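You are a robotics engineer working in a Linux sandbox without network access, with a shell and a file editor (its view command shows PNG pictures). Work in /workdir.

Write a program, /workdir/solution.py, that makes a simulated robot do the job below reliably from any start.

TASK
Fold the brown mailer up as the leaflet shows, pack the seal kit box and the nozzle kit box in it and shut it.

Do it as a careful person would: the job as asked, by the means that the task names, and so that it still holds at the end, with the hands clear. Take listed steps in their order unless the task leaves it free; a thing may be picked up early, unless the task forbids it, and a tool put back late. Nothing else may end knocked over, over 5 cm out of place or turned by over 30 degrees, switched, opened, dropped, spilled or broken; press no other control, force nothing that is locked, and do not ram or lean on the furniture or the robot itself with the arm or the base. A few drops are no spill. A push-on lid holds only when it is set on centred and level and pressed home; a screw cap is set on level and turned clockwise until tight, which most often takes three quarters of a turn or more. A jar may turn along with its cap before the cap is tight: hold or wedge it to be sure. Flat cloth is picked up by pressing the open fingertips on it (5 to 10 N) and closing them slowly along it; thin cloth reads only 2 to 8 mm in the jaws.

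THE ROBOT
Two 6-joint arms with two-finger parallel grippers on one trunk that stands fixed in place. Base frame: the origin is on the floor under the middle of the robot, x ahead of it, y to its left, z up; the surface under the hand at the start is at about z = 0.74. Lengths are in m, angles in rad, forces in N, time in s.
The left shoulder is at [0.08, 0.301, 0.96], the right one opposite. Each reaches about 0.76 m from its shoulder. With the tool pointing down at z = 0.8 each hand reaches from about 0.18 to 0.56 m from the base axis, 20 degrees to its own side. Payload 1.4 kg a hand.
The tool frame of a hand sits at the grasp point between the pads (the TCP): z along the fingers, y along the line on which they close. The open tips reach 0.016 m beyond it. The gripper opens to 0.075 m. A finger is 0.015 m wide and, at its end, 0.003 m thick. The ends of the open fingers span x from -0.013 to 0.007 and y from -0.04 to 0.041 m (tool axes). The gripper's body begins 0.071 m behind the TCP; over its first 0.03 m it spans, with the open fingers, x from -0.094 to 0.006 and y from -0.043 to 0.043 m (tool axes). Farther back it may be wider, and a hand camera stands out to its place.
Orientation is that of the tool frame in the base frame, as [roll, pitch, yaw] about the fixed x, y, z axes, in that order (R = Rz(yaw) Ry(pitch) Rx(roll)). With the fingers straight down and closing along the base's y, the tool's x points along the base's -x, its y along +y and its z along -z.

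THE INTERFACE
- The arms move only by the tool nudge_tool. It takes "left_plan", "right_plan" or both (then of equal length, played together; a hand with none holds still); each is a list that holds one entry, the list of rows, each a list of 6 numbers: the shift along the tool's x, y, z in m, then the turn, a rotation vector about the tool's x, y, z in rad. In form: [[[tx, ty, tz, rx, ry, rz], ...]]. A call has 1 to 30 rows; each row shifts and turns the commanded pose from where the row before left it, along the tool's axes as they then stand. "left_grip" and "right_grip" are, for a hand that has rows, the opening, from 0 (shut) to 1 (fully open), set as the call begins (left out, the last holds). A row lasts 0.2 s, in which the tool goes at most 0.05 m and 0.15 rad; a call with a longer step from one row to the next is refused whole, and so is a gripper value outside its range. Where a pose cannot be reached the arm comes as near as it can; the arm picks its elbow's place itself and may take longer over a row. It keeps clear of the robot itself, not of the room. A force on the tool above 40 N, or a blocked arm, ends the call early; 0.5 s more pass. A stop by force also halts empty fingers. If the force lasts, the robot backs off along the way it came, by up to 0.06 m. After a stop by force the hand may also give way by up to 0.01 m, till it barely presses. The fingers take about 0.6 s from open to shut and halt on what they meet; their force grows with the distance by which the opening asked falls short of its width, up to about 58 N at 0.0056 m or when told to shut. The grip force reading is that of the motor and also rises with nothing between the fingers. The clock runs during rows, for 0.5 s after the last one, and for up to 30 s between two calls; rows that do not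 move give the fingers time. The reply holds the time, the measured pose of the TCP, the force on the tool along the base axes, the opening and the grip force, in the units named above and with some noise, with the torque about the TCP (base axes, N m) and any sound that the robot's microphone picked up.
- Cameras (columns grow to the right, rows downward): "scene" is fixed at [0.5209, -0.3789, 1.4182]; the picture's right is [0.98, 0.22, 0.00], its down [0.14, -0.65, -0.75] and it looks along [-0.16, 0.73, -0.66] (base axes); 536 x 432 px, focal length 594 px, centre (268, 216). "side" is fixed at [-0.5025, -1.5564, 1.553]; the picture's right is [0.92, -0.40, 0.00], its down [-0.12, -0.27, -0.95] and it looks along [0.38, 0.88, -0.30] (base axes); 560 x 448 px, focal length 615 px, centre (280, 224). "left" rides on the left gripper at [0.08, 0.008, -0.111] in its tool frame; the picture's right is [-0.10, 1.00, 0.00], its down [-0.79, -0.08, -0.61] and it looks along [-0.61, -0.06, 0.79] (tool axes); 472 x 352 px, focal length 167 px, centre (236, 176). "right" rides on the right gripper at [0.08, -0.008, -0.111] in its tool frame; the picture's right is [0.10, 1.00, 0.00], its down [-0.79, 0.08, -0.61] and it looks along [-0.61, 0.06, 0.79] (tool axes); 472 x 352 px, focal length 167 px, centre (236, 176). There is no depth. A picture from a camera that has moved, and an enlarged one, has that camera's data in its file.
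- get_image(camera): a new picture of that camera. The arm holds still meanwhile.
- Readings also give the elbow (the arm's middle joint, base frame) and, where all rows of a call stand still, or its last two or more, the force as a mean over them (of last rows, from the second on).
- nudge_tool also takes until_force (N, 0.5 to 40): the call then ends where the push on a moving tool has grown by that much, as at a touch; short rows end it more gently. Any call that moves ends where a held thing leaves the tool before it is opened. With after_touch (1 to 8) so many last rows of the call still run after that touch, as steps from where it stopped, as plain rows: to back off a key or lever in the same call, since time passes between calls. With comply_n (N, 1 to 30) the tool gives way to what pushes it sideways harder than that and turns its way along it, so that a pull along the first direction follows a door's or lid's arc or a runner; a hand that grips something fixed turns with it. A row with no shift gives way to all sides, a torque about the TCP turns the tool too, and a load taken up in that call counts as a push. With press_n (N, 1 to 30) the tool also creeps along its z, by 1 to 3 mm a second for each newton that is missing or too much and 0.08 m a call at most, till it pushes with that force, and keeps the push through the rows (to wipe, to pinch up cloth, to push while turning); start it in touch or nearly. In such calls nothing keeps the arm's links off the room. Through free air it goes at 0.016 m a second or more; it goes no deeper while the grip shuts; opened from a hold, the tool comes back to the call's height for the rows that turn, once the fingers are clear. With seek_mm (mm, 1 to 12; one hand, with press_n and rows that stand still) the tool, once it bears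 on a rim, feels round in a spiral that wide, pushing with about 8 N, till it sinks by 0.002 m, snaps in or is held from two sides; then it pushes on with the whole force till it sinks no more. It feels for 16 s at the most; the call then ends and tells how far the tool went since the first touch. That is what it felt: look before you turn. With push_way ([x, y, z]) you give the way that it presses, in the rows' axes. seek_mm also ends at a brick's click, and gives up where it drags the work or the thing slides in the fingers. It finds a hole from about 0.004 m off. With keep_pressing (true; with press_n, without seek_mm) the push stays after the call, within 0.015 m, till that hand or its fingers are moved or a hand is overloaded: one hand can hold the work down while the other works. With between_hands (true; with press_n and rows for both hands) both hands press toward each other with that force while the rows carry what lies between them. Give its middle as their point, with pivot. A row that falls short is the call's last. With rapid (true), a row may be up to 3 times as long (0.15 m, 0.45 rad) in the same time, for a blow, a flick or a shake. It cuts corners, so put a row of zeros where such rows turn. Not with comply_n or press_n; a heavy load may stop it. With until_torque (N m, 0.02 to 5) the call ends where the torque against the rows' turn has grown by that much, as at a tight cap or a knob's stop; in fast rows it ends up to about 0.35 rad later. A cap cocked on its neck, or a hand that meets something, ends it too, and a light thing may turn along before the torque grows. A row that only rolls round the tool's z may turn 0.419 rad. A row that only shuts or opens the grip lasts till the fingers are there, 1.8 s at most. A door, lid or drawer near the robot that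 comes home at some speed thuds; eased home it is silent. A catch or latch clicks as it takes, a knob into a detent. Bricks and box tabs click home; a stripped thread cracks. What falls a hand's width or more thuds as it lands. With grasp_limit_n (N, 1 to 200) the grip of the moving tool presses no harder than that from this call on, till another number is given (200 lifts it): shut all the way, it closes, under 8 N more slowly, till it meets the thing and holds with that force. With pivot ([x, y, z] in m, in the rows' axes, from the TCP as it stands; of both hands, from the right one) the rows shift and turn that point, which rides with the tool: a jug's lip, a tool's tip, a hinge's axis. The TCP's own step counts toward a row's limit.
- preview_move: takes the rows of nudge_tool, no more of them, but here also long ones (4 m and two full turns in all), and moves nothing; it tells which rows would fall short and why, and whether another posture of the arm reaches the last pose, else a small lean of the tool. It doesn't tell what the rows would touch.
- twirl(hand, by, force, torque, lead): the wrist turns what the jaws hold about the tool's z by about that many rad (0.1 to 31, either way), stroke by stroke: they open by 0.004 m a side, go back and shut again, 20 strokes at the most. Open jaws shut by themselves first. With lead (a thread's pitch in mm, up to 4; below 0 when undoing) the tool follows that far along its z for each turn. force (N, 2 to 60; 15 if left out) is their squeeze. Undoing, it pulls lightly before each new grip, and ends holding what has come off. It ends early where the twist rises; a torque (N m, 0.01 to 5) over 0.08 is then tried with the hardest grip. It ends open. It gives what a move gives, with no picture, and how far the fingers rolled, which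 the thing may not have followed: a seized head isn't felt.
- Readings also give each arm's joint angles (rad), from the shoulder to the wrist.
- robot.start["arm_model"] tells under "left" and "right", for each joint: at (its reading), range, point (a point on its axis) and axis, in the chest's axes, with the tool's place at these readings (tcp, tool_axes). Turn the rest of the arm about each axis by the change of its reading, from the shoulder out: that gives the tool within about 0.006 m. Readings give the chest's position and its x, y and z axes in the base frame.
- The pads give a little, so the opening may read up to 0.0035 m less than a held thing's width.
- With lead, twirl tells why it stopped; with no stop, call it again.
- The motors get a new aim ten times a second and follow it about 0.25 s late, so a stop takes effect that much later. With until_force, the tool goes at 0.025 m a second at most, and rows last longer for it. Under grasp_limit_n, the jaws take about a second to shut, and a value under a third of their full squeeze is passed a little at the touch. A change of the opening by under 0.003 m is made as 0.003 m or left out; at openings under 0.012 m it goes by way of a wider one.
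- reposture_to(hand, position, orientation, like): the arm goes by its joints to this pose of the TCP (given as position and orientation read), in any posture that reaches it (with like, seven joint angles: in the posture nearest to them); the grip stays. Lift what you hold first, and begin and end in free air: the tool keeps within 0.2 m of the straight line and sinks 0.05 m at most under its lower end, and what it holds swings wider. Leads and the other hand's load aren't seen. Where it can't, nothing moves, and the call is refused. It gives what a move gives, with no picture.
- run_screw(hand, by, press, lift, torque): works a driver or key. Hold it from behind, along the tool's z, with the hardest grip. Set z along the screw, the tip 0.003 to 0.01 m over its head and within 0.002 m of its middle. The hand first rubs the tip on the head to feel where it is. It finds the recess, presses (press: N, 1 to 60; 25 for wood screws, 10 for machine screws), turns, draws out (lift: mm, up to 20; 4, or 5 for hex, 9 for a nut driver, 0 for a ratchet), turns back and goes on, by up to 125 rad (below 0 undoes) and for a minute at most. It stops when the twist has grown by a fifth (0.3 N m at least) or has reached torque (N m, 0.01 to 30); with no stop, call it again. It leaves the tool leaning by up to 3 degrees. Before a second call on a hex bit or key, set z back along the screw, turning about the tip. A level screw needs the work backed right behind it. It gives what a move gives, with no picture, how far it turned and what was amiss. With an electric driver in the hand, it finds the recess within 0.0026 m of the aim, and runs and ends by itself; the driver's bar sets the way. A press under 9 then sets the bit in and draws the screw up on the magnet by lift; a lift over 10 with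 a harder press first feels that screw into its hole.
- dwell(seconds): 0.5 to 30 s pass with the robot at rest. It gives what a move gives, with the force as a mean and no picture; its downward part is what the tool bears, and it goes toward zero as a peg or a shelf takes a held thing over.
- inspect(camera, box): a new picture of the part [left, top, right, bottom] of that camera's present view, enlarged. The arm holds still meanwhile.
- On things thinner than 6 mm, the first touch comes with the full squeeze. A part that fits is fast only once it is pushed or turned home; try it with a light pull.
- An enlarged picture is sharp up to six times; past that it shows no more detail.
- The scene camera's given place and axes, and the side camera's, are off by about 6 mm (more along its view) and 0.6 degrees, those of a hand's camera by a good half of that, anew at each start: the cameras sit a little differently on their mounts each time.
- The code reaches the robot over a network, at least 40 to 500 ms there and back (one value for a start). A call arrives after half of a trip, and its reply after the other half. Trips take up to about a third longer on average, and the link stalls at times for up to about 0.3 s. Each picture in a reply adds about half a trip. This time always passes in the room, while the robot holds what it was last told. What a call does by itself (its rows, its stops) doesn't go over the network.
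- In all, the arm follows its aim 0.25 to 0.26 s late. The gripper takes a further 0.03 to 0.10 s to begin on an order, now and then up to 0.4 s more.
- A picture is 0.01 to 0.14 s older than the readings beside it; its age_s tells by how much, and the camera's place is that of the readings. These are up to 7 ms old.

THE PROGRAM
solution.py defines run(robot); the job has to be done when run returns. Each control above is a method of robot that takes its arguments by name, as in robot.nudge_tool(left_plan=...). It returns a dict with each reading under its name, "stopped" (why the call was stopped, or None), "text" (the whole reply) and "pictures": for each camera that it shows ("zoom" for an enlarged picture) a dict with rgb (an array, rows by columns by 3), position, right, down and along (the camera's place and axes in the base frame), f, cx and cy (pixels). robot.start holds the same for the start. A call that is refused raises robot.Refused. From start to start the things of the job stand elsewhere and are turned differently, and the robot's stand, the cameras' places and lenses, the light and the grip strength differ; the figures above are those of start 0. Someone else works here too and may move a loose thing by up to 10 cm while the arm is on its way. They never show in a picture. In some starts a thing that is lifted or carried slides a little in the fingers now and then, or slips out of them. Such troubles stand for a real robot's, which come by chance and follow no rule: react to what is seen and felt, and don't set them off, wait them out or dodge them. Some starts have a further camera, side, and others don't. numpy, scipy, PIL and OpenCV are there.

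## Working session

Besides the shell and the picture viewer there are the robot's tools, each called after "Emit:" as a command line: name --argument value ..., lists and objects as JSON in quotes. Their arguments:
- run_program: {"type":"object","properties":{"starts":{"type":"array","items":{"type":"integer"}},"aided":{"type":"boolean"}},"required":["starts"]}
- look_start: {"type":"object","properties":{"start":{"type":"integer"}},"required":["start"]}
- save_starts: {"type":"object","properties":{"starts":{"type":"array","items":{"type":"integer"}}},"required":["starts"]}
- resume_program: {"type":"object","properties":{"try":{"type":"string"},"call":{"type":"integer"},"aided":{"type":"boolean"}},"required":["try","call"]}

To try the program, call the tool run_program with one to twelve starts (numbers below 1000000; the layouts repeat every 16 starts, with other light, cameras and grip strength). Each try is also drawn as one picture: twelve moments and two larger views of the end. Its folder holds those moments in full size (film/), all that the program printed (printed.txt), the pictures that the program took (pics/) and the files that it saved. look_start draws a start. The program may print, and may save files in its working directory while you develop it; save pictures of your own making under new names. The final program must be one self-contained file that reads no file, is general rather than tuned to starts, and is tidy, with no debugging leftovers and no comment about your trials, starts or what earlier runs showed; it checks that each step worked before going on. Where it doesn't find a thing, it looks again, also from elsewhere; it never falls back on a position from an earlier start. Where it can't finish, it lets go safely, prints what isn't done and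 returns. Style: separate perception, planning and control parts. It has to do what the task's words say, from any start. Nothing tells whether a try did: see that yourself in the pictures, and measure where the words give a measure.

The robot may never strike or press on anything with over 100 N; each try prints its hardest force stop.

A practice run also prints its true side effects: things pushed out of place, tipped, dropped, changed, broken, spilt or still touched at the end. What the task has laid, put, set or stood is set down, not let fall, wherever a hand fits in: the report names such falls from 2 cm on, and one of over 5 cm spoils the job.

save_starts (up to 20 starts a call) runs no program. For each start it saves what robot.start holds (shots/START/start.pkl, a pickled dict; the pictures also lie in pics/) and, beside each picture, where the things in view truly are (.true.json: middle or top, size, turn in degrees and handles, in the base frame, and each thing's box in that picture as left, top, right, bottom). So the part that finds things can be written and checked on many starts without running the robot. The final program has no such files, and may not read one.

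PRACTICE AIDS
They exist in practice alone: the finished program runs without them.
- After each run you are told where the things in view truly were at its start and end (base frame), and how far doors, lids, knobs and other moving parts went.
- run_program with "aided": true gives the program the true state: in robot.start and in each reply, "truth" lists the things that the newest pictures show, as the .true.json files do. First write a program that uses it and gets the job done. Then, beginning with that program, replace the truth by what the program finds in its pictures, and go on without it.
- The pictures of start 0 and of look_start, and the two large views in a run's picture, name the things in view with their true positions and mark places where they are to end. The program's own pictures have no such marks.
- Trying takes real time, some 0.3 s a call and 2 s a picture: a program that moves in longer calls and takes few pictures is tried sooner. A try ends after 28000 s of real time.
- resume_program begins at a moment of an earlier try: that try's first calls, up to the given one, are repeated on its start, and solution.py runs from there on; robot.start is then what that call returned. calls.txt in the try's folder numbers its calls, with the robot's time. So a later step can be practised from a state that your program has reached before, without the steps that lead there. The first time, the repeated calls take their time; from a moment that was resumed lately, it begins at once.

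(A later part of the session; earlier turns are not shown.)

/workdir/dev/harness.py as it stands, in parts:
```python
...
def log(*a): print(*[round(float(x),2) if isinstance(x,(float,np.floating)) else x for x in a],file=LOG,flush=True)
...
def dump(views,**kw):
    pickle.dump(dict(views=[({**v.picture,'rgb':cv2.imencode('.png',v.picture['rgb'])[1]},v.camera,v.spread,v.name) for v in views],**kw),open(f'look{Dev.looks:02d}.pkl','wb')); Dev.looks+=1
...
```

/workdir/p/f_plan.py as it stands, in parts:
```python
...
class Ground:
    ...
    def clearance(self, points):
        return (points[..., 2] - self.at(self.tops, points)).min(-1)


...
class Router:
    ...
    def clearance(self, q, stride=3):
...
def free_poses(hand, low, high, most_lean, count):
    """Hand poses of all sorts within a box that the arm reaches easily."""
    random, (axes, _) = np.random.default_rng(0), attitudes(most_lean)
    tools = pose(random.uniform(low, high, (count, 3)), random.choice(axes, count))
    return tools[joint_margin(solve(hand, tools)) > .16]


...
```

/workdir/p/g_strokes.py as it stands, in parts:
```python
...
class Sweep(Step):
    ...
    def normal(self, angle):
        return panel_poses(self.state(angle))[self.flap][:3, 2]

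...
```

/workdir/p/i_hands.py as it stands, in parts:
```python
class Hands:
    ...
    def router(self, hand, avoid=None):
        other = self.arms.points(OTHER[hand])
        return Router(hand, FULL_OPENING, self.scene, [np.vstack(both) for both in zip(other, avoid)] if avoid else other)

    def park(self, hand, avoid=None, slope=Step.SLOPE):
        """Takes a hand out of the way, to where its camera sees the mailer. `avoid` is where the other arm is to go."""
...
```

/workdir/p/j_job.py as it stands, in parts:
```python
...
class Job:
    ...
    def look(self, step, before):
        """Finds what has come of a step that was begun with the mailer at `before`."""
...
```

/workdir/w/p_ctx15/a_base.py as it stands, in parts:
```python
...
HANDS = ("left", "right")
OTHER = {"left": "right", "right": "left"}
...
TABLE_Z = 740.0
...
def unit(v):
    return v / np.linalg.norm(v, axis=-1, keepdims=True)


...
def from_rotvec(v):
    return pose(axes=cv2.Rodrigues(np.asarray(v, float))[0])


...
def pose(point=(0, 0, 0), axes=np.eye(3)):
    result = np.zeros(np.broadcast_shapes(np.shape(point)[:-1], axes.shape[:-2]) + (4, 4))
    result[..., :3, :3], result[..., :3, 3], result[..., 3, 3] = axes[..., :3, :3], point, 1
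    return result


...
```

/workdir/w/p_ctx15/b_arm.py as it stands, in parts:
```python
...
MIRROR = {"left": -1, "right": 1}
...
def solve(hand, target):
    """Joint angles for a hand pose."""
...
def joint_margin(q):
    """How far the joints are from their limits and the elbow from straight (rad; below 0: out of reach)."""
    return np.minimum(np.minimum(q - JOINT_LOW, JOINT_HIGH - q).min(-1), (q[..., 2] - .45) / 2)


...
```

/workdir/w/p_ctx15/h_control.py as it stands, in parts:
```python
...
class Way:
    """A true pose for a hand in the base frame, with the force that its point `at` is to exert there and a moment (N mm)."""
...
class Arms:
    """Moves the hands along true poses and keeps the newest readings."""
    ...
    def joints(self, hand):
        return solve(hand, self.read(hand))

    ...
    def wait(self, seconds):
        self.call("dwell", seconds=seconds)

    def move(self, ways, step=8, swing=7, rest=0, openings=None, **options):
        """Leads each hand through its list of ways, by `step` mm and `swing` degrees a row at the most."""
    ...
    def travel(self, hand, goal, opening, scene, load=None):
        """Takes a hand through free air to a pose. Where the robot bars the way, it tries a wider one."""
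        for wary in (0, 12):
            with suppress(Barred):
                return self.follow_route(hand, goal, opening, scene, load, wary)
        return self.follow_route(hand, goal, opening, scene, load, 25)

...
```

```bash
cd /workdir; cat > lg.sh <<'EOF'
#!/bin/bash
# lg.sh RUNDIR [width] [k]: the log, one line a step (k: with the kit fits)
F="saved\|residuals\|fit_kit"; [ -n "$3" ] && F="saved\|residuals"
grep -v "$F" $1/log.txt | awk '/^ /{printf " |%s",$0; next}{printf "\n%s",$0}' | sed -E "s/ +/ /g; s/array\(//g; s/['\{\}\)]//g; s/\[ /[/g; s/ \]/]/g; s/\.([] ,])/\1/g; s/\(the readings are from[^|]*//g; s/ look[0-9]+ \[([0-9]+)\] t=[0-9]+/ @\1/g; s/ ERR \[[^]]*\]//g" | cut -c1-${2:-420}; echo
EOF
./lg.sh runs/087_start63 300 | head -n 22; cat dev/harness.py
```

```text
blank [457.5 -102.5 -105] 0.9 [scene, left, right]
survey took 107.68 sim 132.0
moved [0 -0.2 0.2]
frame [-8.9 -15.4 -1.8]
seal kit box error [0.1 1.1] 0.28
nozzle kit box error [0.7 0.8] 0.28 | places 38 37 tried 1 rough 2.42 best 2.14 raising the front flap
MOVE [462.1 -117.6 -107.6] [462.1 -117.6 -107.6]
STEP raising the front flap right 2.1 spot=40.0 flip=-1.0 pitch=35.0 lean=45.0 | [75] rest 0 w0 65.4 w 58.3 R err[6.7 -5.1 -7] w58.3 | [80] rest 14 w0 66.7 w 57.7 R err[5.6 -3 -6.9] w57.7 | [85] rest 29 w0 63.5 w 53.9 R err[5.6 -4.5 -6.4] w53.9 | [90] rest 38 w0 45.0 w 2.5 R err[5.4 9 -20.6] w2.5 | 
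MOVE [461.8 -120.5 -107.2] [360 -100 -130]
STEP moving the mailer right 0.1 x=28.0 flip=1.0 pitch=0.0 | [110] part R err[-1.9 5.7 0.9] w2.5 | [111] part R err[0.4 4.1 0.8] w2.5 | @120 ag=0.99/935 dM=[-1.1 2.9 -0.2] 
STEP raising the tuck flap right 0.2 spot=35.0 flip=1.0 pitch=5.0 lean=51.0 | [131] rest 0 w0 71.0 w 41.5 R err[0.7 -6.8 -11.8] w41.5 
TROUBLE the tuck flap did not come up | [134] trouble R err[0.4 -1.9 -0.8] w75.0 dM=[0.4 -3.3 -0.3] tuck=8 | @140 ag=0.99/964 dM=[0.5 -4.2 -0.3] tuck=8 
STEP raising the tuck flap right 0.5 spot=-35.0 flip=1.0 pitch=15.0 lean=51.0 | [150] rest 8 w0 71.0 w 42.8 R err[1.8 -4.4 -11] w42.8 
TROUBLE the tuck flap did not come up | [153] trouble R err[-0.4 -0.5 0.8] w74.7 dM=[2.7 -8 -0.2] | @159 ag=0.96/923 dM=[2.7 -8.9 -0.2] | places 881 512 tried 1 rough 2.51 best 4.14 raising the tuck flap
MOVE [350.9 -95 -130.7] [350.9 -95 -130.7]
STEP raising the tuck flap right 0.9 spot=35.0 flip=1.0 pitch=-5.0 lean=51.0 | [169] rest 9 w0 71.3 w 51.5 R err[2.1 -0.3 -7] w51.5 | [174] rest 32 w0 53.6 w 43.4 R err[-3.5 0.2 -4] w43.4 | [180] rest 49 w0 45.0 w 2.2 R err[-3.2 -4.6 -8.7] w2.2 | @189 ag=0.89/830 dM=[-1.8 -14.4 -0.5] tuck=84 
STEP raising the back wall right 1.1 x=0.0 flip=1.0 pitch=-15.0 lean=0.0 | [204] farthest L err[-1.9 -3.1 -4.3] w0.0 R err[-4.1 -4.7 2.6] w2.2 | @217 ag=0.88/807 dM=[1.2 -4.6 -1.5] back=81 lid=4 tuck=2 lbe=-1 rbe=-1 
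STEP creasing the front wall left 0.6 spot=[-60 -104] follow=0.0 | check 0.83 512 [0.6 -0.2 -0.1] | [231] held L err[4.7 2.8 -1.3] w0.0 R err[3.8 1.8 -4.1] w0.0 | @241 ag=0.88/645 dM=[0.2 0.5 -0.3] front=38 lfe+13
STEP creasing the front wall left 1.3 spot=[-60 -104] follow=0.0 | check 0.85 405 [0.4 -0.1 -0.1] | [254] held L err[-6.3 -25.8 -28.3] w0.0 R err[4.2 1.9 -4] w0.0 | @264 ag=0.89/670 dM=[-2.1 -5.5 0.9] front=45 lfe+14 | places 100 100 tried 1 rough 3.18 best 3.24 creasing the front wall
MOVE [334.6 -77.3 -132.1] [334.6 -77.3 -132.1]
STEP creasing the front wall left 0.8 spot=[-60 -104] follow=0.0 | check 0.85 400 [0.6 -0 -0.1] | ! 275 stopped in row 4 (right hand: the force on the tool passed its limit at 40 N 
# ---------------- development harness ----------------
import pickle,base64,zlib,time,traceback
np.set_printoptions(precision=1,suppress=True,linewidth=200,legacy='1.25')
LOG=open('log.txt','w')
def log(*a): print(*[round(float(x),2) if isinstance(x,(float,np.floating)) else x for x in a],file=LOG,flush=True)
TNAME={'front wall':'front','back wall':'back','lid':'lid','tuck flap':'tuck'}
for _s in SIDES: TNAME.update({f'{_s} front ear':f'{_s} front ear',f'{_s} back ear':f'{_s} back ear',f'{_s} outer wall':f'{_s} outer',f'{_s} wall top':f'{_s} top',f'{_s} inner wall':f'{_s} inner',f'{_s} lid wing':f'{_s} wing'})
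def short(n): return ''.join(w[0] for w in n.split()) if ' ' in n else n
def xyw(M): return np.r_[place_of(M)[:2],yaw_of(M)]
class Dev:
    T=np.eye(4); n=0; k=0; things={}; tilt=0; cams={}; truth=[]; aided=False; watch=(); step=None; passed=0; looks=0; angles={}; dry=False; t0=time.time(); use_truth=True; stop=99
_call=Arms.call
def call(self,name,**kw):
    r=_call(self,name,**kw); Dev.n+=1
    if r['pictures'] if 'pictures' in r else False: Dev.truth=Dev.truth+r.get('truth',[])
    extra=[l for l in r['text'].split('\n') if not l.startswith(('time','left_','right_','chest','stops so','head pan')) and 'joints allow' not in l]
    if extra and name in('nudge_tool','dwell'): log('   !',Dev.n,' | '.join(extra)[:200])
    return r
Arms.call=call
def absorb(truth,scene):
    pts={};M=None
    for t in truth:
        n=t['name']
        if n=='brown mailer': M=t
        elif n[13:] in TNAME: p=TNAME[n[13:]]; scene.angles[p]=t['now']; pts[p]=np.array(t['pivot'])*1000
        elif 'mailer' not in n and 'centre' in t: Dev.things[n if 'kit' in n else n+str(np.round(t['centre'][:2],2))]=t
    Dev.seen=set(pts)
    if M is None: return
    def known(p): return p=='floor' or p in pts and known(PANELS[p].parent)
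    pts=[(p,v) for p,v in pts.items() if known(p) and 'ear' not in p and 'wing' not in p]
    P=panel_poses(scene.angles); Dev.tilt=M['tilt']
    A=np.array([[0,0,0]]+[apply(P[p],PANELS[p].pivot) for p,_ in pts]); B=np.array([np.array(M['centre'])*1000]+[b for _,b in pts])
    x=least_squares(lambda x:np.r_[(apply(on_table(*x),A)-B)[:,:2].ravel(),wrap(x[2]-M['yaw'])],[*B[0,:2],M['yaw']],loss='soft_l1').x
    scene.mailer=Dev.T@on_table(*x)
def true_kit(n):
    t=Dev.things[n]; return Dev.T@on_table(*np.array(t['centre'][:2])*1000,t['yaw'])
def true_scene(scene):
    s=Scene(scene.mailer,dict(scene.angles),None); absorb(Dev.truth,s); return s
def changes(s,since):
    D=inverse(since.mailer)@s.mailer
    return f'dM={xyw(D)} '+(f'tilt={Dev.tilt} ' if Dev.tilt>1 else '')+' '.join(f'{short(k)}={v:.0f}' for k,v in s.angles.items() if abs(v-Dev.angles.get(k,0))>1.9)
_view=Eyes.view
def view(self,name,points=None,spread=None):
    v=_view(self,name,points,spread); v.name=name; return v
Eyes.view=view
_init=View.__init__
def vinit(self,picture,*a): _init(self,picture,*a); self.picture={k:picture[k] for k in('rgb','f','cx','cy')}
View.__init__=vinit
def dump(views,**kw):
    pickle.dump(dict(views=[({**v.picture,'rgb':cv2.imencode('.png',v.picture['rgb'])[1]},v.camera,v.spread,v.name) for v in views],**kw),open(f'look{Dev.looks:02d}.pkl','wb')); Dev.looks+=1
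def report(self,views,guesses,loose,fit):
    sc=self.scene; s=Scene(fit.mailer,fit.angles,None); out=''
    if Dev.aided:
        t=true_scene(s); e=xyw(inverse(t.mailer)@s.mailer); out=f'ERR {e} '+' '.join(f'{short(k)}{v-t.angles[k]:+.0f}' for k,v in s.angles.items() if abs(v-t.angles[k])>3.5); Dev.truth=[]
    dump(views,guesses=guesses,loose=loose,step=Dev.step); Dev.tilt=0
    log(f'   look{Dev.looks-1} [{Dev.n}] t={time.time()-Dev.t0:.0f} ag={fit.agreement:.2f}/{fit.count}',changes(s,sc),out); Dev.angles=dict(s.angles)
_views=Job.views
def views(self,points=None): Dev.truth=[]; return _views(self,points)
Job.views=views
def snap(self,lab,cams=('scene',),c=None,half=None):
    Dev.truth=[]; P=card_points(self.scene.angles); c=(P.min(0)+P.max(0))/2 if c is None else c; half=half or np.ptp(P,axis=0).max()*.6
    for cam in cams:
        if cam in HANDS: r=self.arms.call('get_image',camera=cam); im=r['pictures'][cam]['rgb']
        else:
            T,f,W,H=Dev.cams[cam]; d=apply(inverse(T)@self.scene.mailer,vec(*c)); u=vec(W,H)/2+f*d[:2]/d[2]; hw=f*half/d[2]
            r=self.arms.call('inspect',camera=cam,box=[int(max(0,u[0]-hw)),int(max(0,u[1]-hw*.8)),int(min(W,u[0]+hw)),int(min(H,u[1]+hw*.8))]); im=r['pictures']['zoom']['rgb']
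        im=cv2.resize(im,(480,384),interpolation=cv2.INTER_AREA); cv2.putText(im,f'{Dev.n} {lab}',(4,18),0,.6,(255,255,0),2)
        cv2.imwrite(f's{Dev.k:03d}.png',im[...,::-1]); Dev.k+=1
def note(self,lab):
    if Dev.dry: return
    a=self.arms; Mi=inverse(self.scene.mailer); out=''
    if lab=='trouble' or any(w in Dev.step for w in Dev.watch):
        snap(self,lab,('side',) if 'side' in Dev.cams and Dev.side else ('scene',)); out=changes(true_scene(self.scene),self.scene) if Dev.aided else ''
    log(f'   [{Dev.n}]',lab,*[f"{h[0].upper()} err{Mi[:3,:3]@place_of(a.tool(h)-a.last[h].tool)} w{a.opening(h):.1f}" for h in HANDS if all(max(apart(a.last[h].tool,v[1]))>3 for v in self.lookouts.values())],out)
Dev.side=True
Hands.note=note
_attempt=Job.attempt
def attempt(self,step,choice): Dev.step=step.name; return _attempt(self,step,choice)
Job.attempt=attempt
class Stop(Exception): pass
def passed(self,step):
    Dev.passed+=1; save(self,f'{Dev.passed:02d}')
    if Dev.passed>=Dev.stop: raise Stop()
Job.passed=passed
def save(self,name):
    a=self.arms; sc=self.scene
    pickle.dump(dict(dev={k:getattr(Dev,k) for k in('n','things','cams','T','passed','angles','aided','looks')},aim=a.aim,last={h:w.__dict__ for h,w in a.last.items()},models={h:m.__dict__ for h,m in a.models.items()},grips=a.grips,
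        mailer=sc.mailer,angles=sc.angles,w={h:a.opening(h) for h in HANDS},ground=(sc.bare.heights.astype('f4'),sc.bare.table),
        kits=[(k.place,k in sc.kits) for k in self.kits],cam=self.eyes.scene_camera,lookouts=self.hands.lookouts,
        lenses={n:{**{k:p[k] for k in('f','cx','cy')},'rgb':p['rgb'].shape[:2]} for n,p in self.eyes.lenses.items()}),open(name+'.st','wb'))
    log('   saved',name,'call',Dev.n)
def restore(robot,d):
    a=Arms.__new__(Arms); a.robot,a.reading,a.clicks,a.grips,a.effort=robot,robot.start,0,d['grips'],1.
    for k,v in d['dev'].items(): setattr(Dev,k,v)
    a.aim=d['aim']; a.last={h:Way(**w) for h,w in d['last'].items()}; a.models={}
    for h,m in d['models'].items(): a.models[h]=ArmModel(h,None); a.models[h].__dict__.update(m)
    j=Job.__new__(Job); j.arms=a; j.eyes=Eyes.__new__(Eyes); j.eyes.arms,j.eyes.scene_camera=a,d['cam']
    j.eyes.lenses={n:{**p,'rgb':np.zeros(p['rgb'],bool)} for n,p in d['lenses'].items()}
    j.kits=kit_boxes(); j.to_do=[0]*40
    for k,(p,_) in zip(j.kits,d['kits']): k.place=p
    j.scene=Scene(d['mailer'],d['angles'],Ground(*d['ground']),[k for k,(_,out) in zip(j.kits,d['kits']) if out])
    j.hands=Hands(a,j.eyes,j.scene); j.hands.lookouts=d['lookouts']
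    if 'left_position' not in a.reading: a.wait(.5)
    return j
def setup(robot):
    if STATE: return restore(robot,pickle.loads(zlib.decompress(base64.b64decode(STATE))))
    j=Job(robot); t=time.time(); Dev.aided='truth' in robot.start
    Dev.cams={k:(picture_pose(p),p['f'],p['rgb'].shape[1],p['rgb'].shape[0]) for k,p in robot.start['pictures'].items() if k not in HANDS}
    j.survey(); log('survey took',time.time()-t,'sim',j.arms.reading['time'])
    if Dev.aided:
        s=Scene(None,{},None); absorb(robot.start['truth'],s); first=s.mailer; absorb(Dev.truth[-60:],s); log('moved',xyw(s.mailer)-xyw(first))
        Dev.T=j.scene.mailer@inverse(s.mailer); log('frame',xyw(j.scene.mailer)-xyw(s.mailer))
        for k in j.kits:
            if k.name in Dev.things: e=xyw(inverse(true_kit(k.name))@k.place); log(k.name,'error',e[:2],wrap(e[2],180))
    save(j,'00')
    return j
def whole(j):
    skip=Dev.passed
    for stage in stages(j.kits):
        if skip<len(stage): j.work(stage[skip:])
        skip=max(skip-len(stage),0)
    log('FINISHED')
    if not Dev.dry: snap(j.hands,'end',('scene',)); s=true_scene(j.scene); log('END',*[f'{short(k)}={s.angles[k]:.0f}' for k in CREASES if k in Dev.seen])
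def run(robot):
    j=None
    try: j=setup(robot); main(j)
    except Stop: log('stopped')
    except Exception as e: log('ABORT',traceback.format_exc()[-900:] if not isinstance(e,Trouble) else e)
    log('took',time.time()-Dev.t0)
```

View /workdir/runs/087_start63/film.png

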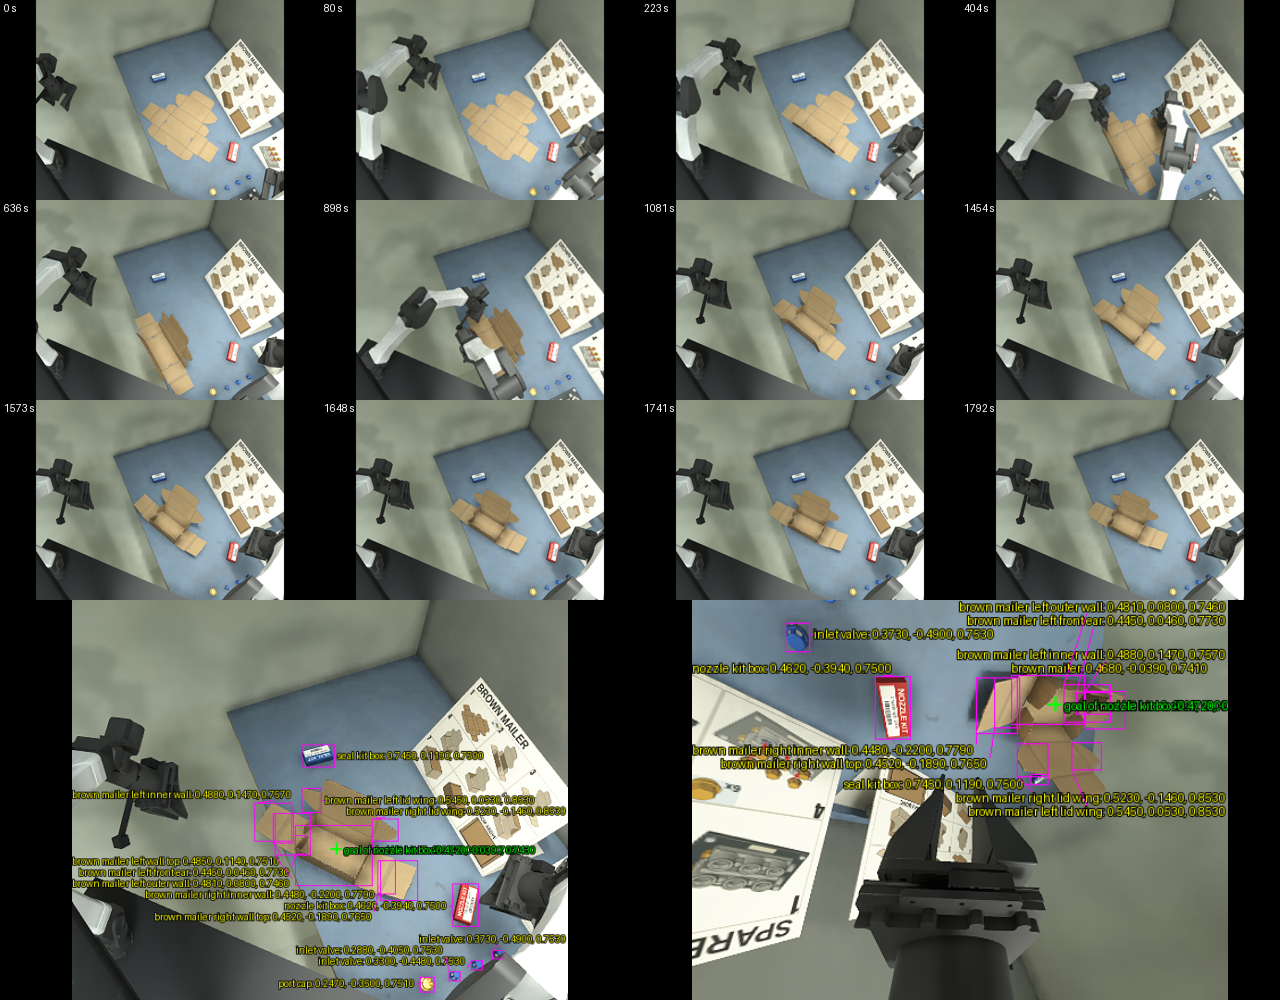

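```bash
cd /workdir; cat p/b_arm.py p/d_calib.py
```

```text
# ======================================================================================
# Geometry: the arms
# ======================================================================================

SHOULDER = {"left": vec(60, 300, 960), "right": vec(60, -300, 960)}
MIRROR = {"left": -1, "right": 1}
UPPER_ARM, FOREARM, WRIST_DROP = 264.0, vec(245, 0, 60), 74.0
TCP_TO_TIP = 16.0
TIP_TO_WRIST = vec(-44, 0, -166.3 - TCP_TO_TIP)
TOOL_DOWN = turn(Y, 180)
JOINT_LOW = vec(-2.583, -1.535, .035, -1.535, .035, -2.059)
JOINT_HIGH = vec(3.019, 2.059, 3.054, 1.535, 3.106, 2.059)
JOINT_STIFFNESS = vec(80, 80, 80, 10, 10, 10) * 1000      # N mm / rad
MOST_LEAD = (90, 17)        # a command farther ahead of the hand than this counts as a blocked arm
FULL_OPENING = 75.0
TIP_HALF_WIDTH, TIP_THICKNESS = 6.0, 2.3


def links(hand, q, stretch=(0, 0)):
    """Poses of the upper arm, the forearm, the wrist and the hand at joint angles q."""
    s, q = MIRROR[hand], np.moveaxis(q, -1, 0)
    upper = pose(SHOULDER[hand]) @ rotation(Z, s * q[0]) @ pose(20 * X) @ rotation(Y, q[1])
    fore = upper @ pose((UPPER_ARM + stretch[0]) * Z) @ rotation(Y, q[2] - np.pi / 2)
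    wrist = fore @ pose(FOREARM + stretch[1] * X) @ rotation(Y, q[3] - np.pi / 2) @ pose(-WRIST_DROP * Z)
    tool = wrist @ rotation(X, -s * (q[4] - np.pi / 2)) @ rotation(Z, -s * q[5]) @ TOOL_DOWN @ pose(-TIP_TO_WRIST)
    return upper, fore, wrist, tool


def forward(hand, q):
    return links(hand, q)[3]


def solve(hand, target):
    """Joint angles for a hand pose."""
    s = MIRROR[hand]
    w = np.moveaxis(apply(target, TIP_TO_WRIST) - SHOULDER[hand], -1, 0)
    swing = np.arctan2(w[1], w[0])
    m = np.moveaxis(rotation(Z, -swing) @ target @ TOOL_DOWN, (-2, -1), (0, 1))
    lean, pitch, roll = -np.arcsin(np.clip(m[1, 2], -1, 1)), np.arctan2(m[0, 2], m[2, 2]), np.arctan2(m[1, 0], m[1, 1])
    out, up = np.hypot(w[0], w[1]) - 20 + WRIST_DROP * np.sin(pitch), w[2] + WRIST_DROP * np.cos(pitch)
    fore = np.linalg.norm(FOREARM)
    bend = np.arccos(np.clip((out ** 2 + up ** 2 - UPPER_ARM ** 2 - fore ** 2) / (2 * UPPER_ARM * fore), -1, 1))
    q1 = np.arctan2(out, up) - np.arctan2(fore * np.sin(bend), UPPER_ARM + fore * np.cos(bend))
    q2 = bend + np.arctan2(FOREARM[2], FOREARM[0])
    return np.stack([s * swing, q1, q2, pitch + np.pi - q1 - q2, np.pi / 2 - s * lean, -s * roll], -1)


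def joint_margin(q):
    """How far the joints are from their limits and the elbow from straight (rad; below 0: out of reach)."""
    return np.minimum(np.minimum(q - JOINT_LOW, JOINT_HIGH - q).min(-1), (q[..., 2] - .45) / 2)


def joint_axes(hand, q):
    """Directions of the six joint axes, a point on each, and the hand's pose."""
    s = MIRROR[hand]
    upper, fore, wrist, tool = links(hand, q)
    side = upper[..., :3, 1]
    axes = np.stack(np.broadcast_arrays(s * Z, side, side, side, -s * wrist[..., :3, 0], s * tool[..., :3, 2]), -2)
    points = np.stack(np.broadcast_arrays(SHOULDER[hand], place_of(upper), place_of(fore), apply(fore, FOREARM), *[place_of(wrist)] * 2), -2)
    return axes, points, tool


def command_for(hand, q, force, at=0 * Z, moment=0 * Z, effort=1.0):
    """The joint angles to ask of the soft arm so that, at q, this point of the hand exerts this force and the hand this moment."""
    axes, points, tool = joint_axes(hand, q)
    lead = (np.cross(axes, apply(tool, at)[..., None, :] - points) @ force + axes @ moment) / JOINT_STIFFNESS
    distance, angle = apart(tool, forward(hand, q + lead))
    lead /= np.maximum(np.maximum(distance / MOST_LEAD[0], angle / MOST_LEAD[1]) / effort, 1)[..., None]
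    return np.clip(q + lead, JOINT_LOW + (.02, .02, .3, .02, .02, .02), JOINT_HIGH - .02)


def gravity_torque(hand, q):
    """The joints' load in N m."""
    axes, o, tool = joint_axes(hand, q)
    masses = [(1.2, (o[1] + o[2]) / 2, 2), (1.0, (o[2] + o[3]) / 2, 3), (.45, (o[3] + o[4]) / 2, 4),
              (.4, o[4], 5), (.7, apply(tool, (-40, 0, -106)), 6)]
    torque = np.zeros(6)
    for mass, centre, carried_by in masses:
        lever = (centre - o[:carried_by]) / 1000
        torque[:carried_by] += 9.81 * mass * (lever[:, 0] * axes[:carried_by, 1] - lever[:, 1] * axes[:carried_by, 0])
    return torque


def finger_pieces():
    """A finger, its pad in the plane y = 0 and its back toward +y."""
    def slab(outline):
        thickness = np.interp([-z for _, z in outline], [0, 31, 82], [TIP_THICKNESS, 7.5, 21])
        return np.array([(x, y, z) for (x, z), t in zip(outline, thickness) for y in (0, t)])
    return [slab([(6.3, 0), (-6, 0), (-31, -31), (6.3, -31)]),
            slab([(6.3, -31), (-31, -31), (-63, -63), (-63, -87), (6.3, -87)]),
            slab([(-63, -63), (-94, -73), (-94, -87), (-63, -87)])]


FINGER = Solid(finger_pieces(), 20, 1, 48)
PALM = Solid([block((-94, -43, -117), (6, 43, -87)), rod((-44, 0, -116), (-44, 0, -211), 29), block((-94, -10, -146), (-73, 10, -116)),
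              block((72, -21, -150), (102, 21, -120)), block((-15, -12, -146), (80, 12, -130))], 25, 2.5, 60)
WRIST = Solid([rod((8, 0, 0), (70, 0, 0), 29), block((20, -30, 0), (50, 30, 74)), rod((0, -35, 74), (0, 35, 74), 32)], 25, 4, 76)
FORE = Solid([rod((0, -40, 0), (0, 40, 0), 40), rod((30, 0, 58), (245, 0, 60), 30)], 25, 4, 76)
TRUNK_FRONT, TRUNK_TOP = 152.0, 853.0


def finger_parts(tool, opening):
    """Solids with their places."""
    shift = pose(np.multiply.outer(opening / 2, Y))
    return [(FINGER, tool @ shift), (FINGER, tool @ np.diag([1., -1, 1, 1]) @ shift)]


def arm_parts(hand, q, opening):
    """Two fingers, the palm, the wrist and the forearm."""
    _, fore, wrist, tool = links(hand, q)
    return finger_parts(tool, opening) + [(PALM, tool), (WRIST, wrist), (FORE, fore)]


def parts_points(parts):
    return np.concatenate([apply(places, solid.points) for solid, places in parts], -2)


def arm_points(parts, told=None):
    """Points on the hand where it is; then on the hand, and on wrist and forearm, both there and where the arm is told to go."""
    def points(*some):
        return np.vstack([parts_points(part).reshape(-1, 3) for part in some])

    both = [parts, told] if told else [parts]
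    return points(parts[:3]), points(*(one[:3] for one in both)), points(*(one[3:] for one in both))


def parts_distance(parts, points):
    return np.min([solid.distance(places, points) for solid, places in parts], 0)


# ======================================================================================
# Perception: where the hands truly are
# ======================================================================================

class ArmModel:
    """Maps an arm's readings to the true pose of its hand and camera, and true poses to commands.

    Parameters: joint offsets (6), shift (3) and tilt (2) of the shoulder, link lengths (2), sag per load (4),
    play in the wrist (2), shift (3) and turn (3) of the camera on its mount.
    """
    USUAL = np.r_[[0] * 10, -.012, -1.7, -2, .0005, 0, .004, .003, .002, .001, [0] * 6]
    SPREAD = np.r_[[.05] * 6, [12] * 3, [.015] * 2, 2, 2, .001, .001, .003, .004, .0015, .0015, [4] * 3, [.006] * 3]

    def __init__(self, hand, mount):
        self.hand, self.mount, self.values = hand, mount, self.USUAL.copy()
        self.sightings, self.misfits = [], []

    def tool(self, q, values=None, load=None):
        v = self.values if values is None else values
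        load = gravity_torque(self.hand, q) if load is None else load
        q = q + v[:6]
        q[..., 1:5] += v[13:17] * (load[..., 1:5] - (7, 5, 0, 0))
        q[..., 3:5] += v[17:19] * np.tanh(load[..., 3:5] / .03)
        base = pose(SHOULDER[self.hand] + v[6:9]) @ rotation(X, v[9]) @ rotation(Y, v[10]) @ pose(-SHOULDER[self.hand])
        return base @ links(self.hand, q, v[11:13])[3]

    def camera(self, q, values=None, load=None):
        v = self.values if values is None else values
        return self.tool(q, v, load) @ pose(v[19:22]) @ self.mount @ from_rotvec(v[22:25])

    def command(self, target):
        """The joint readings at which the hand is truly at this pose."""
        aim = target
        for _ in range(4):
            q = solve(self.hand, aim)
            aim = forward(self.hand, q) @ inverse(self.tool(q)) @ target
        return solve(self.hand, aim)

    def fit(self, sightings):
        """Fits the parameters to the sightings: pairs of joint readings and the camera's true pose."""
        self.sightings, self.misfits = sightings, []
        if not sightings:
            return
        q, cameras = map(np.array, zip(*sightings))
        load = np.array([gravity_torque(self.hand, joints) for joints in q])

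        def misses(steps):
            change = self.mount @ inverse(cameras) @ self.camera(q, self.USUAL + steps * self.SPREAD, load) @ inverse(self.mount)
            return np.r_[np.c_[place_of(change), 200 * to_rotvec(change)].ravel() / .7, steps]

        result = least_squares(misses, (self.values - self.USUAL) / self.SPREAD, loss="soft_l1", f_scale=3)
        self.values = self.USUAL + result.x * self.SPREAD
        self.misfits = np.linalg.norm(.7 * result.fun[:6 * len(q)].reshape(-1, 6), axis=1)
        if len(q) > 4 and self.misfits.max() > 7:
            self.fit([sighting for sighting, misfit in zip(sightings, self.misfits) if misfit < self.misfits.max()])


def frame_error(models):
    """The shift and turn on the table that bring the fitted shoulders back to their known places."""
    left, right = (SHOULDER[hand] + models[hand].values[6:9] * (1, 1, 0) for hand in HANDS)
    middle = (SHOULDER["left"] + SHOULDER["right"]) / 2
    return pose(middle) @ rotation(Z, np.arctan2(*(left - right)[:2])) @ pose(-(left + right) / 2)
```

```bash
cd /workdir; for k in 50 60; do echo "=== $k"; ./lg.sh runs/087_start$k 700 | tail -n 5; done;  for k in 51 48 ; do echo "=== $k"; ./lg.sh runs/087_start$k 260 | tail -n 22; done
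```

```text
=== 50
STEP rolling in the left side wall left 7.5 y=12.0 flip=-1.0 pitch=-35.0 steep=1.0 | [489] 55 lead [0.2 -4.7] L err[-1.6 0.1 5.6] w75.0 R err[5.2 -0.8 -0.9] w2.7 | [493] 120 lead [-5.3 -8] L err[-0.4 8.2 9.3] w51.2 R err[5.3 -0.7 -0.9] w2.7 | [496] 160 lead [-10.1 -8.8] L err[1.3 11.4 8.8] w30.0 R err[5.3 -0.7 -0.9] w2.7 | ! 497 stopped in row 2 (left hand: the held thing left the tool; the commanded pose is now the measured one | [501] pinched L err[1 6.4 5.8] w8.8 R err[4.2 -0.9 -0.9] w2.5 | [506] again L err[-0.7 -3.6 -2.2] w8.8 R err[4.1 -0.9 -0.9] w2.5 | ! 512 left hand out of reach, approached as far as the arm can: row 3 (row 3: the arm would meet the robots body; short by 0.014 m and
TROUBLE an arm could not follow its way | [516] trouble L err[0 0 0] w8.8 dM=[-0.1 0.2 -0.3] lfe=90 lo=90 lt=79 li=101 | ! 519 left hand out of reach, approached as far as the arm can: row 1 (row 1: the arm would meet the robots body; short by 0.01 m and 0.035 rad | ! 520 left hand out of reach, approached as far as the arm can: row 3 (row 3: the arm would meet the robots body; short by 0.012 m and 0.0 rad | ! 521 left hand out of reach, approached as far as the arm can: row 1 (row 1: the arm would meet the robots body; short by 0.01 m and 0.017 rad | ! 522 left hand out of reach, approached as far as the arm can: row 1 (row 1: the arm would meet the robots body; short by 0.011 m and 0.017 r
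ABORT an arm could not follow its way
took 1113.16

=== 60
TROUBLE the seal kit box is not in sight | @836 ag=0.95/716 dM=[0.2 -0.1 -0.1] rt-4 ri+5
STEP folding the left wing left 0.5 spot=[-119 156] follow=0.0 | [850] held L err[-4.3 4.2 2.1] w0.0 R err[-2.5 -1.9 -0.1] w2.7 | @861 ag=0.96/713 dM=[0.1 -1.5 -0.1] lw=86 lw-4 rt-4 ri+5
ABORT the seal kit box is not in sight
took 1820.89

=== 51
MOVE [432.2 23.3 -99.3] [400 -80 -130]
STEP moving the mailer right 0.1 x=28.0 flip=1.0 pitch=0.0 | [817] part R err[-0.7 -4.8 -0.5] w2.4 | [818] part R err[1.6 -5.9 -0.1] w2.4 | @829 ag=0.88/731 dM=[-0.3 -4.9 0.6] 
STEP drawing the seal kit box nearer left 1.6 at=[-1.8 -2.3 0] | [839] pressed L err[1.1 -3 -3.8] w0.0 dM=[-0.1 -1.4 0] | [841] dragged L err[0.5 -4.2 -4.4] w0.0 dM=[-0.1 -1.4 -0] | @846 ag=0.88/720 dM=[0 -0.2 0.1] | @849 ag=0.87/712 dM=[0 0 0] | places 5989 2
MOVE [396.3 -76.6 -129.3] [340 -60 -60]
STEP moving the mailer right 0.1 x=-28.0 flip=1.0 pitch=0.0 | [862] part R err[6.4 -0.7 -0.2] w2.4 | [863] part R err[9.9 0.8 1.9] w2.4 | @874 ag=0.93/808 dM=[0.4 -10.6 -1.8] 
STEP packing the seal kit box left 3.9 | [882] grasped L err[-0.3 1 0.2] w47.6 | [886] over L err[0.4 -0.3 4.3] w47.6 | [889] placed L err[-2.5 0.2 0.9] w47.6 | @896 ag=0.89/741 dM=[-0.1 2.5 0] | places 7770 7770 tried 1 rough 0.0 best 0.7 drawing the nozzle k
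MOVE [333.2 -64.3 -61.8] [333.2 -64.3 -61.8]
STEP drawing the nozzle kit box nearer right 0.7 at=[0 -0 0] | [906] pressed R err[-6.8 -11.9 4.5] w0.0 dM=[-0.5 -1.6 0.6] rt=87 ri=92 | [908] dragged R err[2 7.8 -4.5] w0.0 dM=[-0.5 -1.7 0.6] rt=87 ri=92 | @913 ag=0.90/775 dM=[-0 -0.1 -0] 
STEP drawing the nozzle kit box nearer right 0.7 at=[0 -0 0] | [925] pressed R err[-7.7 -12.7 4.1] w0.0 dM=[-0.5 -1.5 0.6] rt=87 ri=92 | [927] dragged R err[1.5 7.1 -5.2] w0.0 dM=[-0.5 -1.5 0.6] rt=87 ri=92 | @932 ag=0.90/778 dM=[-0 0.1 -0] | places 7770 7770 
MOVE [333.2 -64.3 -61.8] [333.2 -64.3 -61.8]
STEP drawing the nozzle kit box nearer right 0.7 at=[0 -0 0] | [944] pressed R err[-7.7 -11.7 4.3] w0.0 dM=[-0.5 -1.6 0.6] rt=87 ri=92 | [946] dragged R err[1.6 8.3 -4.3] w0.0 dM=[-0.5 -1.6 0.6] rt=87 ri=92 | @951 ag=0.89/773 dM=[0 0 0] 
STEP drawing the nozzle kit box nearer right 0.7 at=[0 -0 0] | [963] pressed R err[-7.7 -10.9 4.5] w0.0 dM=[-0.6 -1.6 0.6] rt=87 ri=92 | [965] dragged R err[0.9 9.4 -4.8] w0.0 dM=[-0.5 -1.6 0.6] rt=87 ri=92 | @970 ag=0.90/747 dM=[-0 0.1 -0] 
STEP drawing the nozzle kit box nearer right 0.7 at=[0 -0 0] | [982] pressed R err[-8.3 -10.8 4.9] w0.0 dM=[-0.5 -1.7 0.6] rt=87 ri=92 | [984] dragged R err[0.7 9.9 -4.8] w0.0 dM=[-0.5 -1.7 0.6] rt=87 ri=92 | @989 ag=0.90/749 dM=[0 -0.1 0] | places 7770 7770 t
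MOVE [333.2 -64.4 -61.8] [333.2 -64.4 -61.8]
STEP drawing the nozzle kit box nearer right 0.7 at=[0 -0 0] | [1001] pressed R err[-8.5 -10.2 4.6] w0.0 dM=[-0.5 -1.6 0.6] rt=87 ri=92 | [1003] dragged R err[-0.2 9.5 -4.2] w0.0 dM=[-0.5 -1.6 0.6] rt=87 ri=92 | @1008 ag=0.90/748 dM=[0 -0 -0] 
STEP drawing the nozzle kit box nearer right 0.7 at=[0 -0 0] | [1020] pressed R err[-8.5 -10.5 5] w0.0 dM=[-0.6 -1.6 0.6] rt=87 ri=92 | [1022] dragged R err[-0.4 11.3 -5] w0.0 dM=[-0.5 -1.6 0.6] rt=87 ri=92 | @1027 ag=0.90/749 dM=[0 0 0] 
STEP drawing the nozzle kit box nearer right 0.7 at=[0 -0 0] | [1039] pressed R err[-8.4 -9.3 5.1] w0.0 dM=[-0.6 -1.6 0.6] rt=87 ri=92 | [1041] dragged R err[-0.7 11.2 -3.7] w0.0 dM=[-0.5 -1.6 0.6] rt=87 ri=92 | @1046 ag=0.90/751 dM=[-0 -0 0] | places 7770 777
MOVE [333.2 -64.4 -61.8] [333.2 -64.4 -61.8]
STEP drawing the nozzle kit box nearer right 0.7 at=[0 -0 0] | [1058] pressed R err[-9 -8.4 4.7] w0.0 dM=[-0.5 -1.6 0.6] rt=87 ri=92 | [1060] dragged R err[-1.4 11.8 -4.6] w0.0 dM=[-0.5 -1.6 0.6] rt=87 ri=92 | @1065 ag=0.90/749 dM=[0 -0 -0] 
ABORT drawing the nozzle kit box nearer did not work
took 2023.86

=== 48
STEP raising the left side wall left 0.1 x=28.0 flip=-1.0 pitch=0.0 | [459] part L err[-1.6 -1.7 0.3] w2.6 | [460] part L err[-1.5 -2 1.9] w2.6 | @469 ag=0.98/867 dM=[-0 1.5 -0.2] front=89 lo=23 
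STEP raising the right side wall left 0.8 x=28.0 flip=-1.0 pitch=-30.0 | [479] part L err[1.3 -1.3 3.2] w2.6 | [480] part L err[1.4 -0.6 2.5] w2.6 | @490 ag=0.97/869 dM=[1.9 2.2 -0.1] ro=21 
STEP standing the back wall upright left 0.3 x=119.0 flip=1.0 pitch=-50.0 | [499] upright L err[0.2 -2.2 3.3] w2.2 | @508 ag=0.98/885 dM=[-1.7 2.2 -0.3] back=87 
STEP rolling in the left side wall left 5.8 y=-12.0 flip=-1.0 pitch=-25.0 steep=1.0 | [530] 55 lead [2 -3.6] L err[0.8 -2.4 3.7] w75.1 R err[0.6 -0.5 0.4] w2.6 | [534] 120 lead [-1.7 -5.6] L err[0.2 4 6.2] w50.3 R err[0.7 -0.4 0.4] w2.6 | [537] 160 lead [-7 -7
STEP locking the left side wall left 0.1 at=[2.6 2.3 0] | [567] pressed L err[-1.3 -3.6 -3.4] w0.0 | @574 ag=0.98/838 dM=[0 0 -0] lfe=90 
STEP rolling in the right side wall right 6.2 y=-6.0 flip=1.0 pitch=-30.0 steep=0.0 | [597] 55 lead [-0.8 -5.4] L err[-0.2 -1.6 -0.1] w2.6 R err[-2 1.9 6.6] w75.1 | [601] 120 lead [-7.7 -11.8] L err[-0.4 -1.6 -0.1] w2.6 R err[0.7 11.3 13.3] w50.3 | [604] 160 l
STEP locking the right side wall left 0.2 at=[5.1 -2.3 0] | [630] pressed L err[-0.4 -7.5 -4.9] w0.0 | @638 ag=0.96/754 dM=[0.2 -0.2 -0] | places 6957 6957 tried 1 rough 0.0 best 0.2 drawing the seal kit box nearer
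MOVE [390.7 231.7 -80.8] [390.7 231.7 -80.8]
STEP drawing the seal kit box nearer left 0.2 at=[0 -0 0] | [644] pressed L err[-0.2 1.1 -0.1] w0.0 dM=[-0.5 -1.1 0.3] lt=92 li=87 | [646] dragged L err[0.4 1.6 -0.1] w0.0 dM=[-0.5 -1.1 0.3] lt=92 li=87 | @651 ag=0.94/740 dM=[-0.2 0.2 0] | places 6957 6931 tri
TROUBLE there is no room for it | @657 ag=0.94/742 dM=[0 0 -0] | places 6942 6359 tried 41 rough 3.84 best 7.18 packing the seal kit box
MOVE [390.9 232 -80.8] [320 160 -30]
STEP moving the mailer left 0.1 x=28.0 flip=-1.0 pitch=0.0 | [666] part L err[-1.4 -0.5 -0.1] w2.6 | [667] part L err[-0.6 0.7 -0.7] w2.6 | @678 ag=0.95/698 dM=[2.6 3 -0.4] | places 6956 6926 tried 59 rough 2.58 best inf packing the seal kit box
TROUBLE there is no room for it | @682 ag=0.93/685 dM=[-0 0.1 0] | places 6942 6912 tried 59 rough 2.58 best inf packing the seal kit box
TROUBLE there is no room for it | @685 ag=0.94/689 dM=[-0 0 -0] | places 6942 6912 tried 59 rough 2.58 best inf packing the seal kit box
TROUBLE there is no room for it | @688 ag=0.94/687 dM=[-0 0 0] | places 6942 6912 tried 59 rough 2.58 best inf packing the seal kit box
TROUBLE there is no room for it | @691 ag=0.94/692 dM=[0 0.1 -0] | places 6942 6912 tried 59 rough 2.58 best inf packing the seal kit box
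TROUBLE there is no room for it | @694 ag=0.93/690 dM=[-0 -0 0] | places 6942 6912 tried 59 rough 2.58 best inf packing the seal kit box
TROUBLE there is no room for it | @697 ag=0.94/688 dM=[0 -0 -0] | places 6942 6912 tried 59 rough 2.58 best inf packing the seal kit box
TROUBLE there is no room for it | @700 ag=0.93/688 dM=[0 0 -0] 
ABORT packing the seal kit box did not work
took 1541.44
```

```bash
cd /workdir; cp -r p w/p_ctx16; cat b.py dev/all.py; cat > dev/fr.py <<'EOF'
REC=[]; ROWS={h:[] for h in HANDS}
_row=Arms.row
def row(self,hand,way):
    r=_row(self,hand,way); ROWS[hand].append(solve(hand,self.aim[hand])); return r
Arms.row=row
_c2=Arms.call
def c2(self,name,**kw):
    r=_c2(self,name,**kw)
    if name in('nudge_tool','dwell'):
        for h in HANDS:
            if ROWS[h] or name=='dwell': REC.append((h,name,np.array(ROWS[h]),solve(h,self.aim[h]),self.joints(h),r[h+'_joint angles'],r[h+'_contact_force'],r[h+'_moment'])); ROWS[h]=[]
    return r
Arms.call=c2
def main(j):
    a=j.arms; rnd=np.random.default_rng(1)
    for h in HANDS:
        j.hands.park(OTHER[h]); n=0
        tools=free_poses(h,(280,-MIRROR[h]*200-150,TABLE_Z+80),(480,-MIRROR[h]*200+150,TABLE_Z+130),50,400)
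        tools=tools[(j.hands.router(h).clearance(solve(h,tools))>35)&(joint_margin(solve(h,tools))>.3)]
        for t in tools[:6]:
            try:
                a.travel(h,t,75,j.scene)
                for k in range(7):
                    d=unit(rnd.normal(size=3))*rnd.choice([6,12,25])
                    a.move({h:[Way(pose(d)@t@from_rotvec(rnd.normal(size=3)*.06*(k%2)))]},step=6,rest=int(k%3==0))
                a.wait(3)
            except Trouble as e: log(e)
    pickle.dump(REC,open('rec.pkl','wb'))
EOF
./b.py fr
```

```text
#!/usr/bin/env python3
"""b.py EXP [state] : p/*.py + dev/harness.py + dev/EXP.py -> solution.py"""
import sys,pickle,base64,zlib,py_compile,glob,os
src=''.join(open(f).read() for f in sorted(glob.glob('/workdir/p/[a-z]_*.py')))
src+='STATE='+(repr(base64.b64encode(zlib.compress(open(sys.argv[2],'rb').read()))) if len(sys.argv)>2 else 'None')+'\n'
open('/workdir/solution.py','w').write(src+open('/workdir/dev/harness.py').read()+open(f'/workdir/dev/{sys.argv[1]}.py').read()); py_compile.compile('/workdir/solution.py',doraise=True)
def main(j):
    Dev.watch=("drawing",); whole(j)
```

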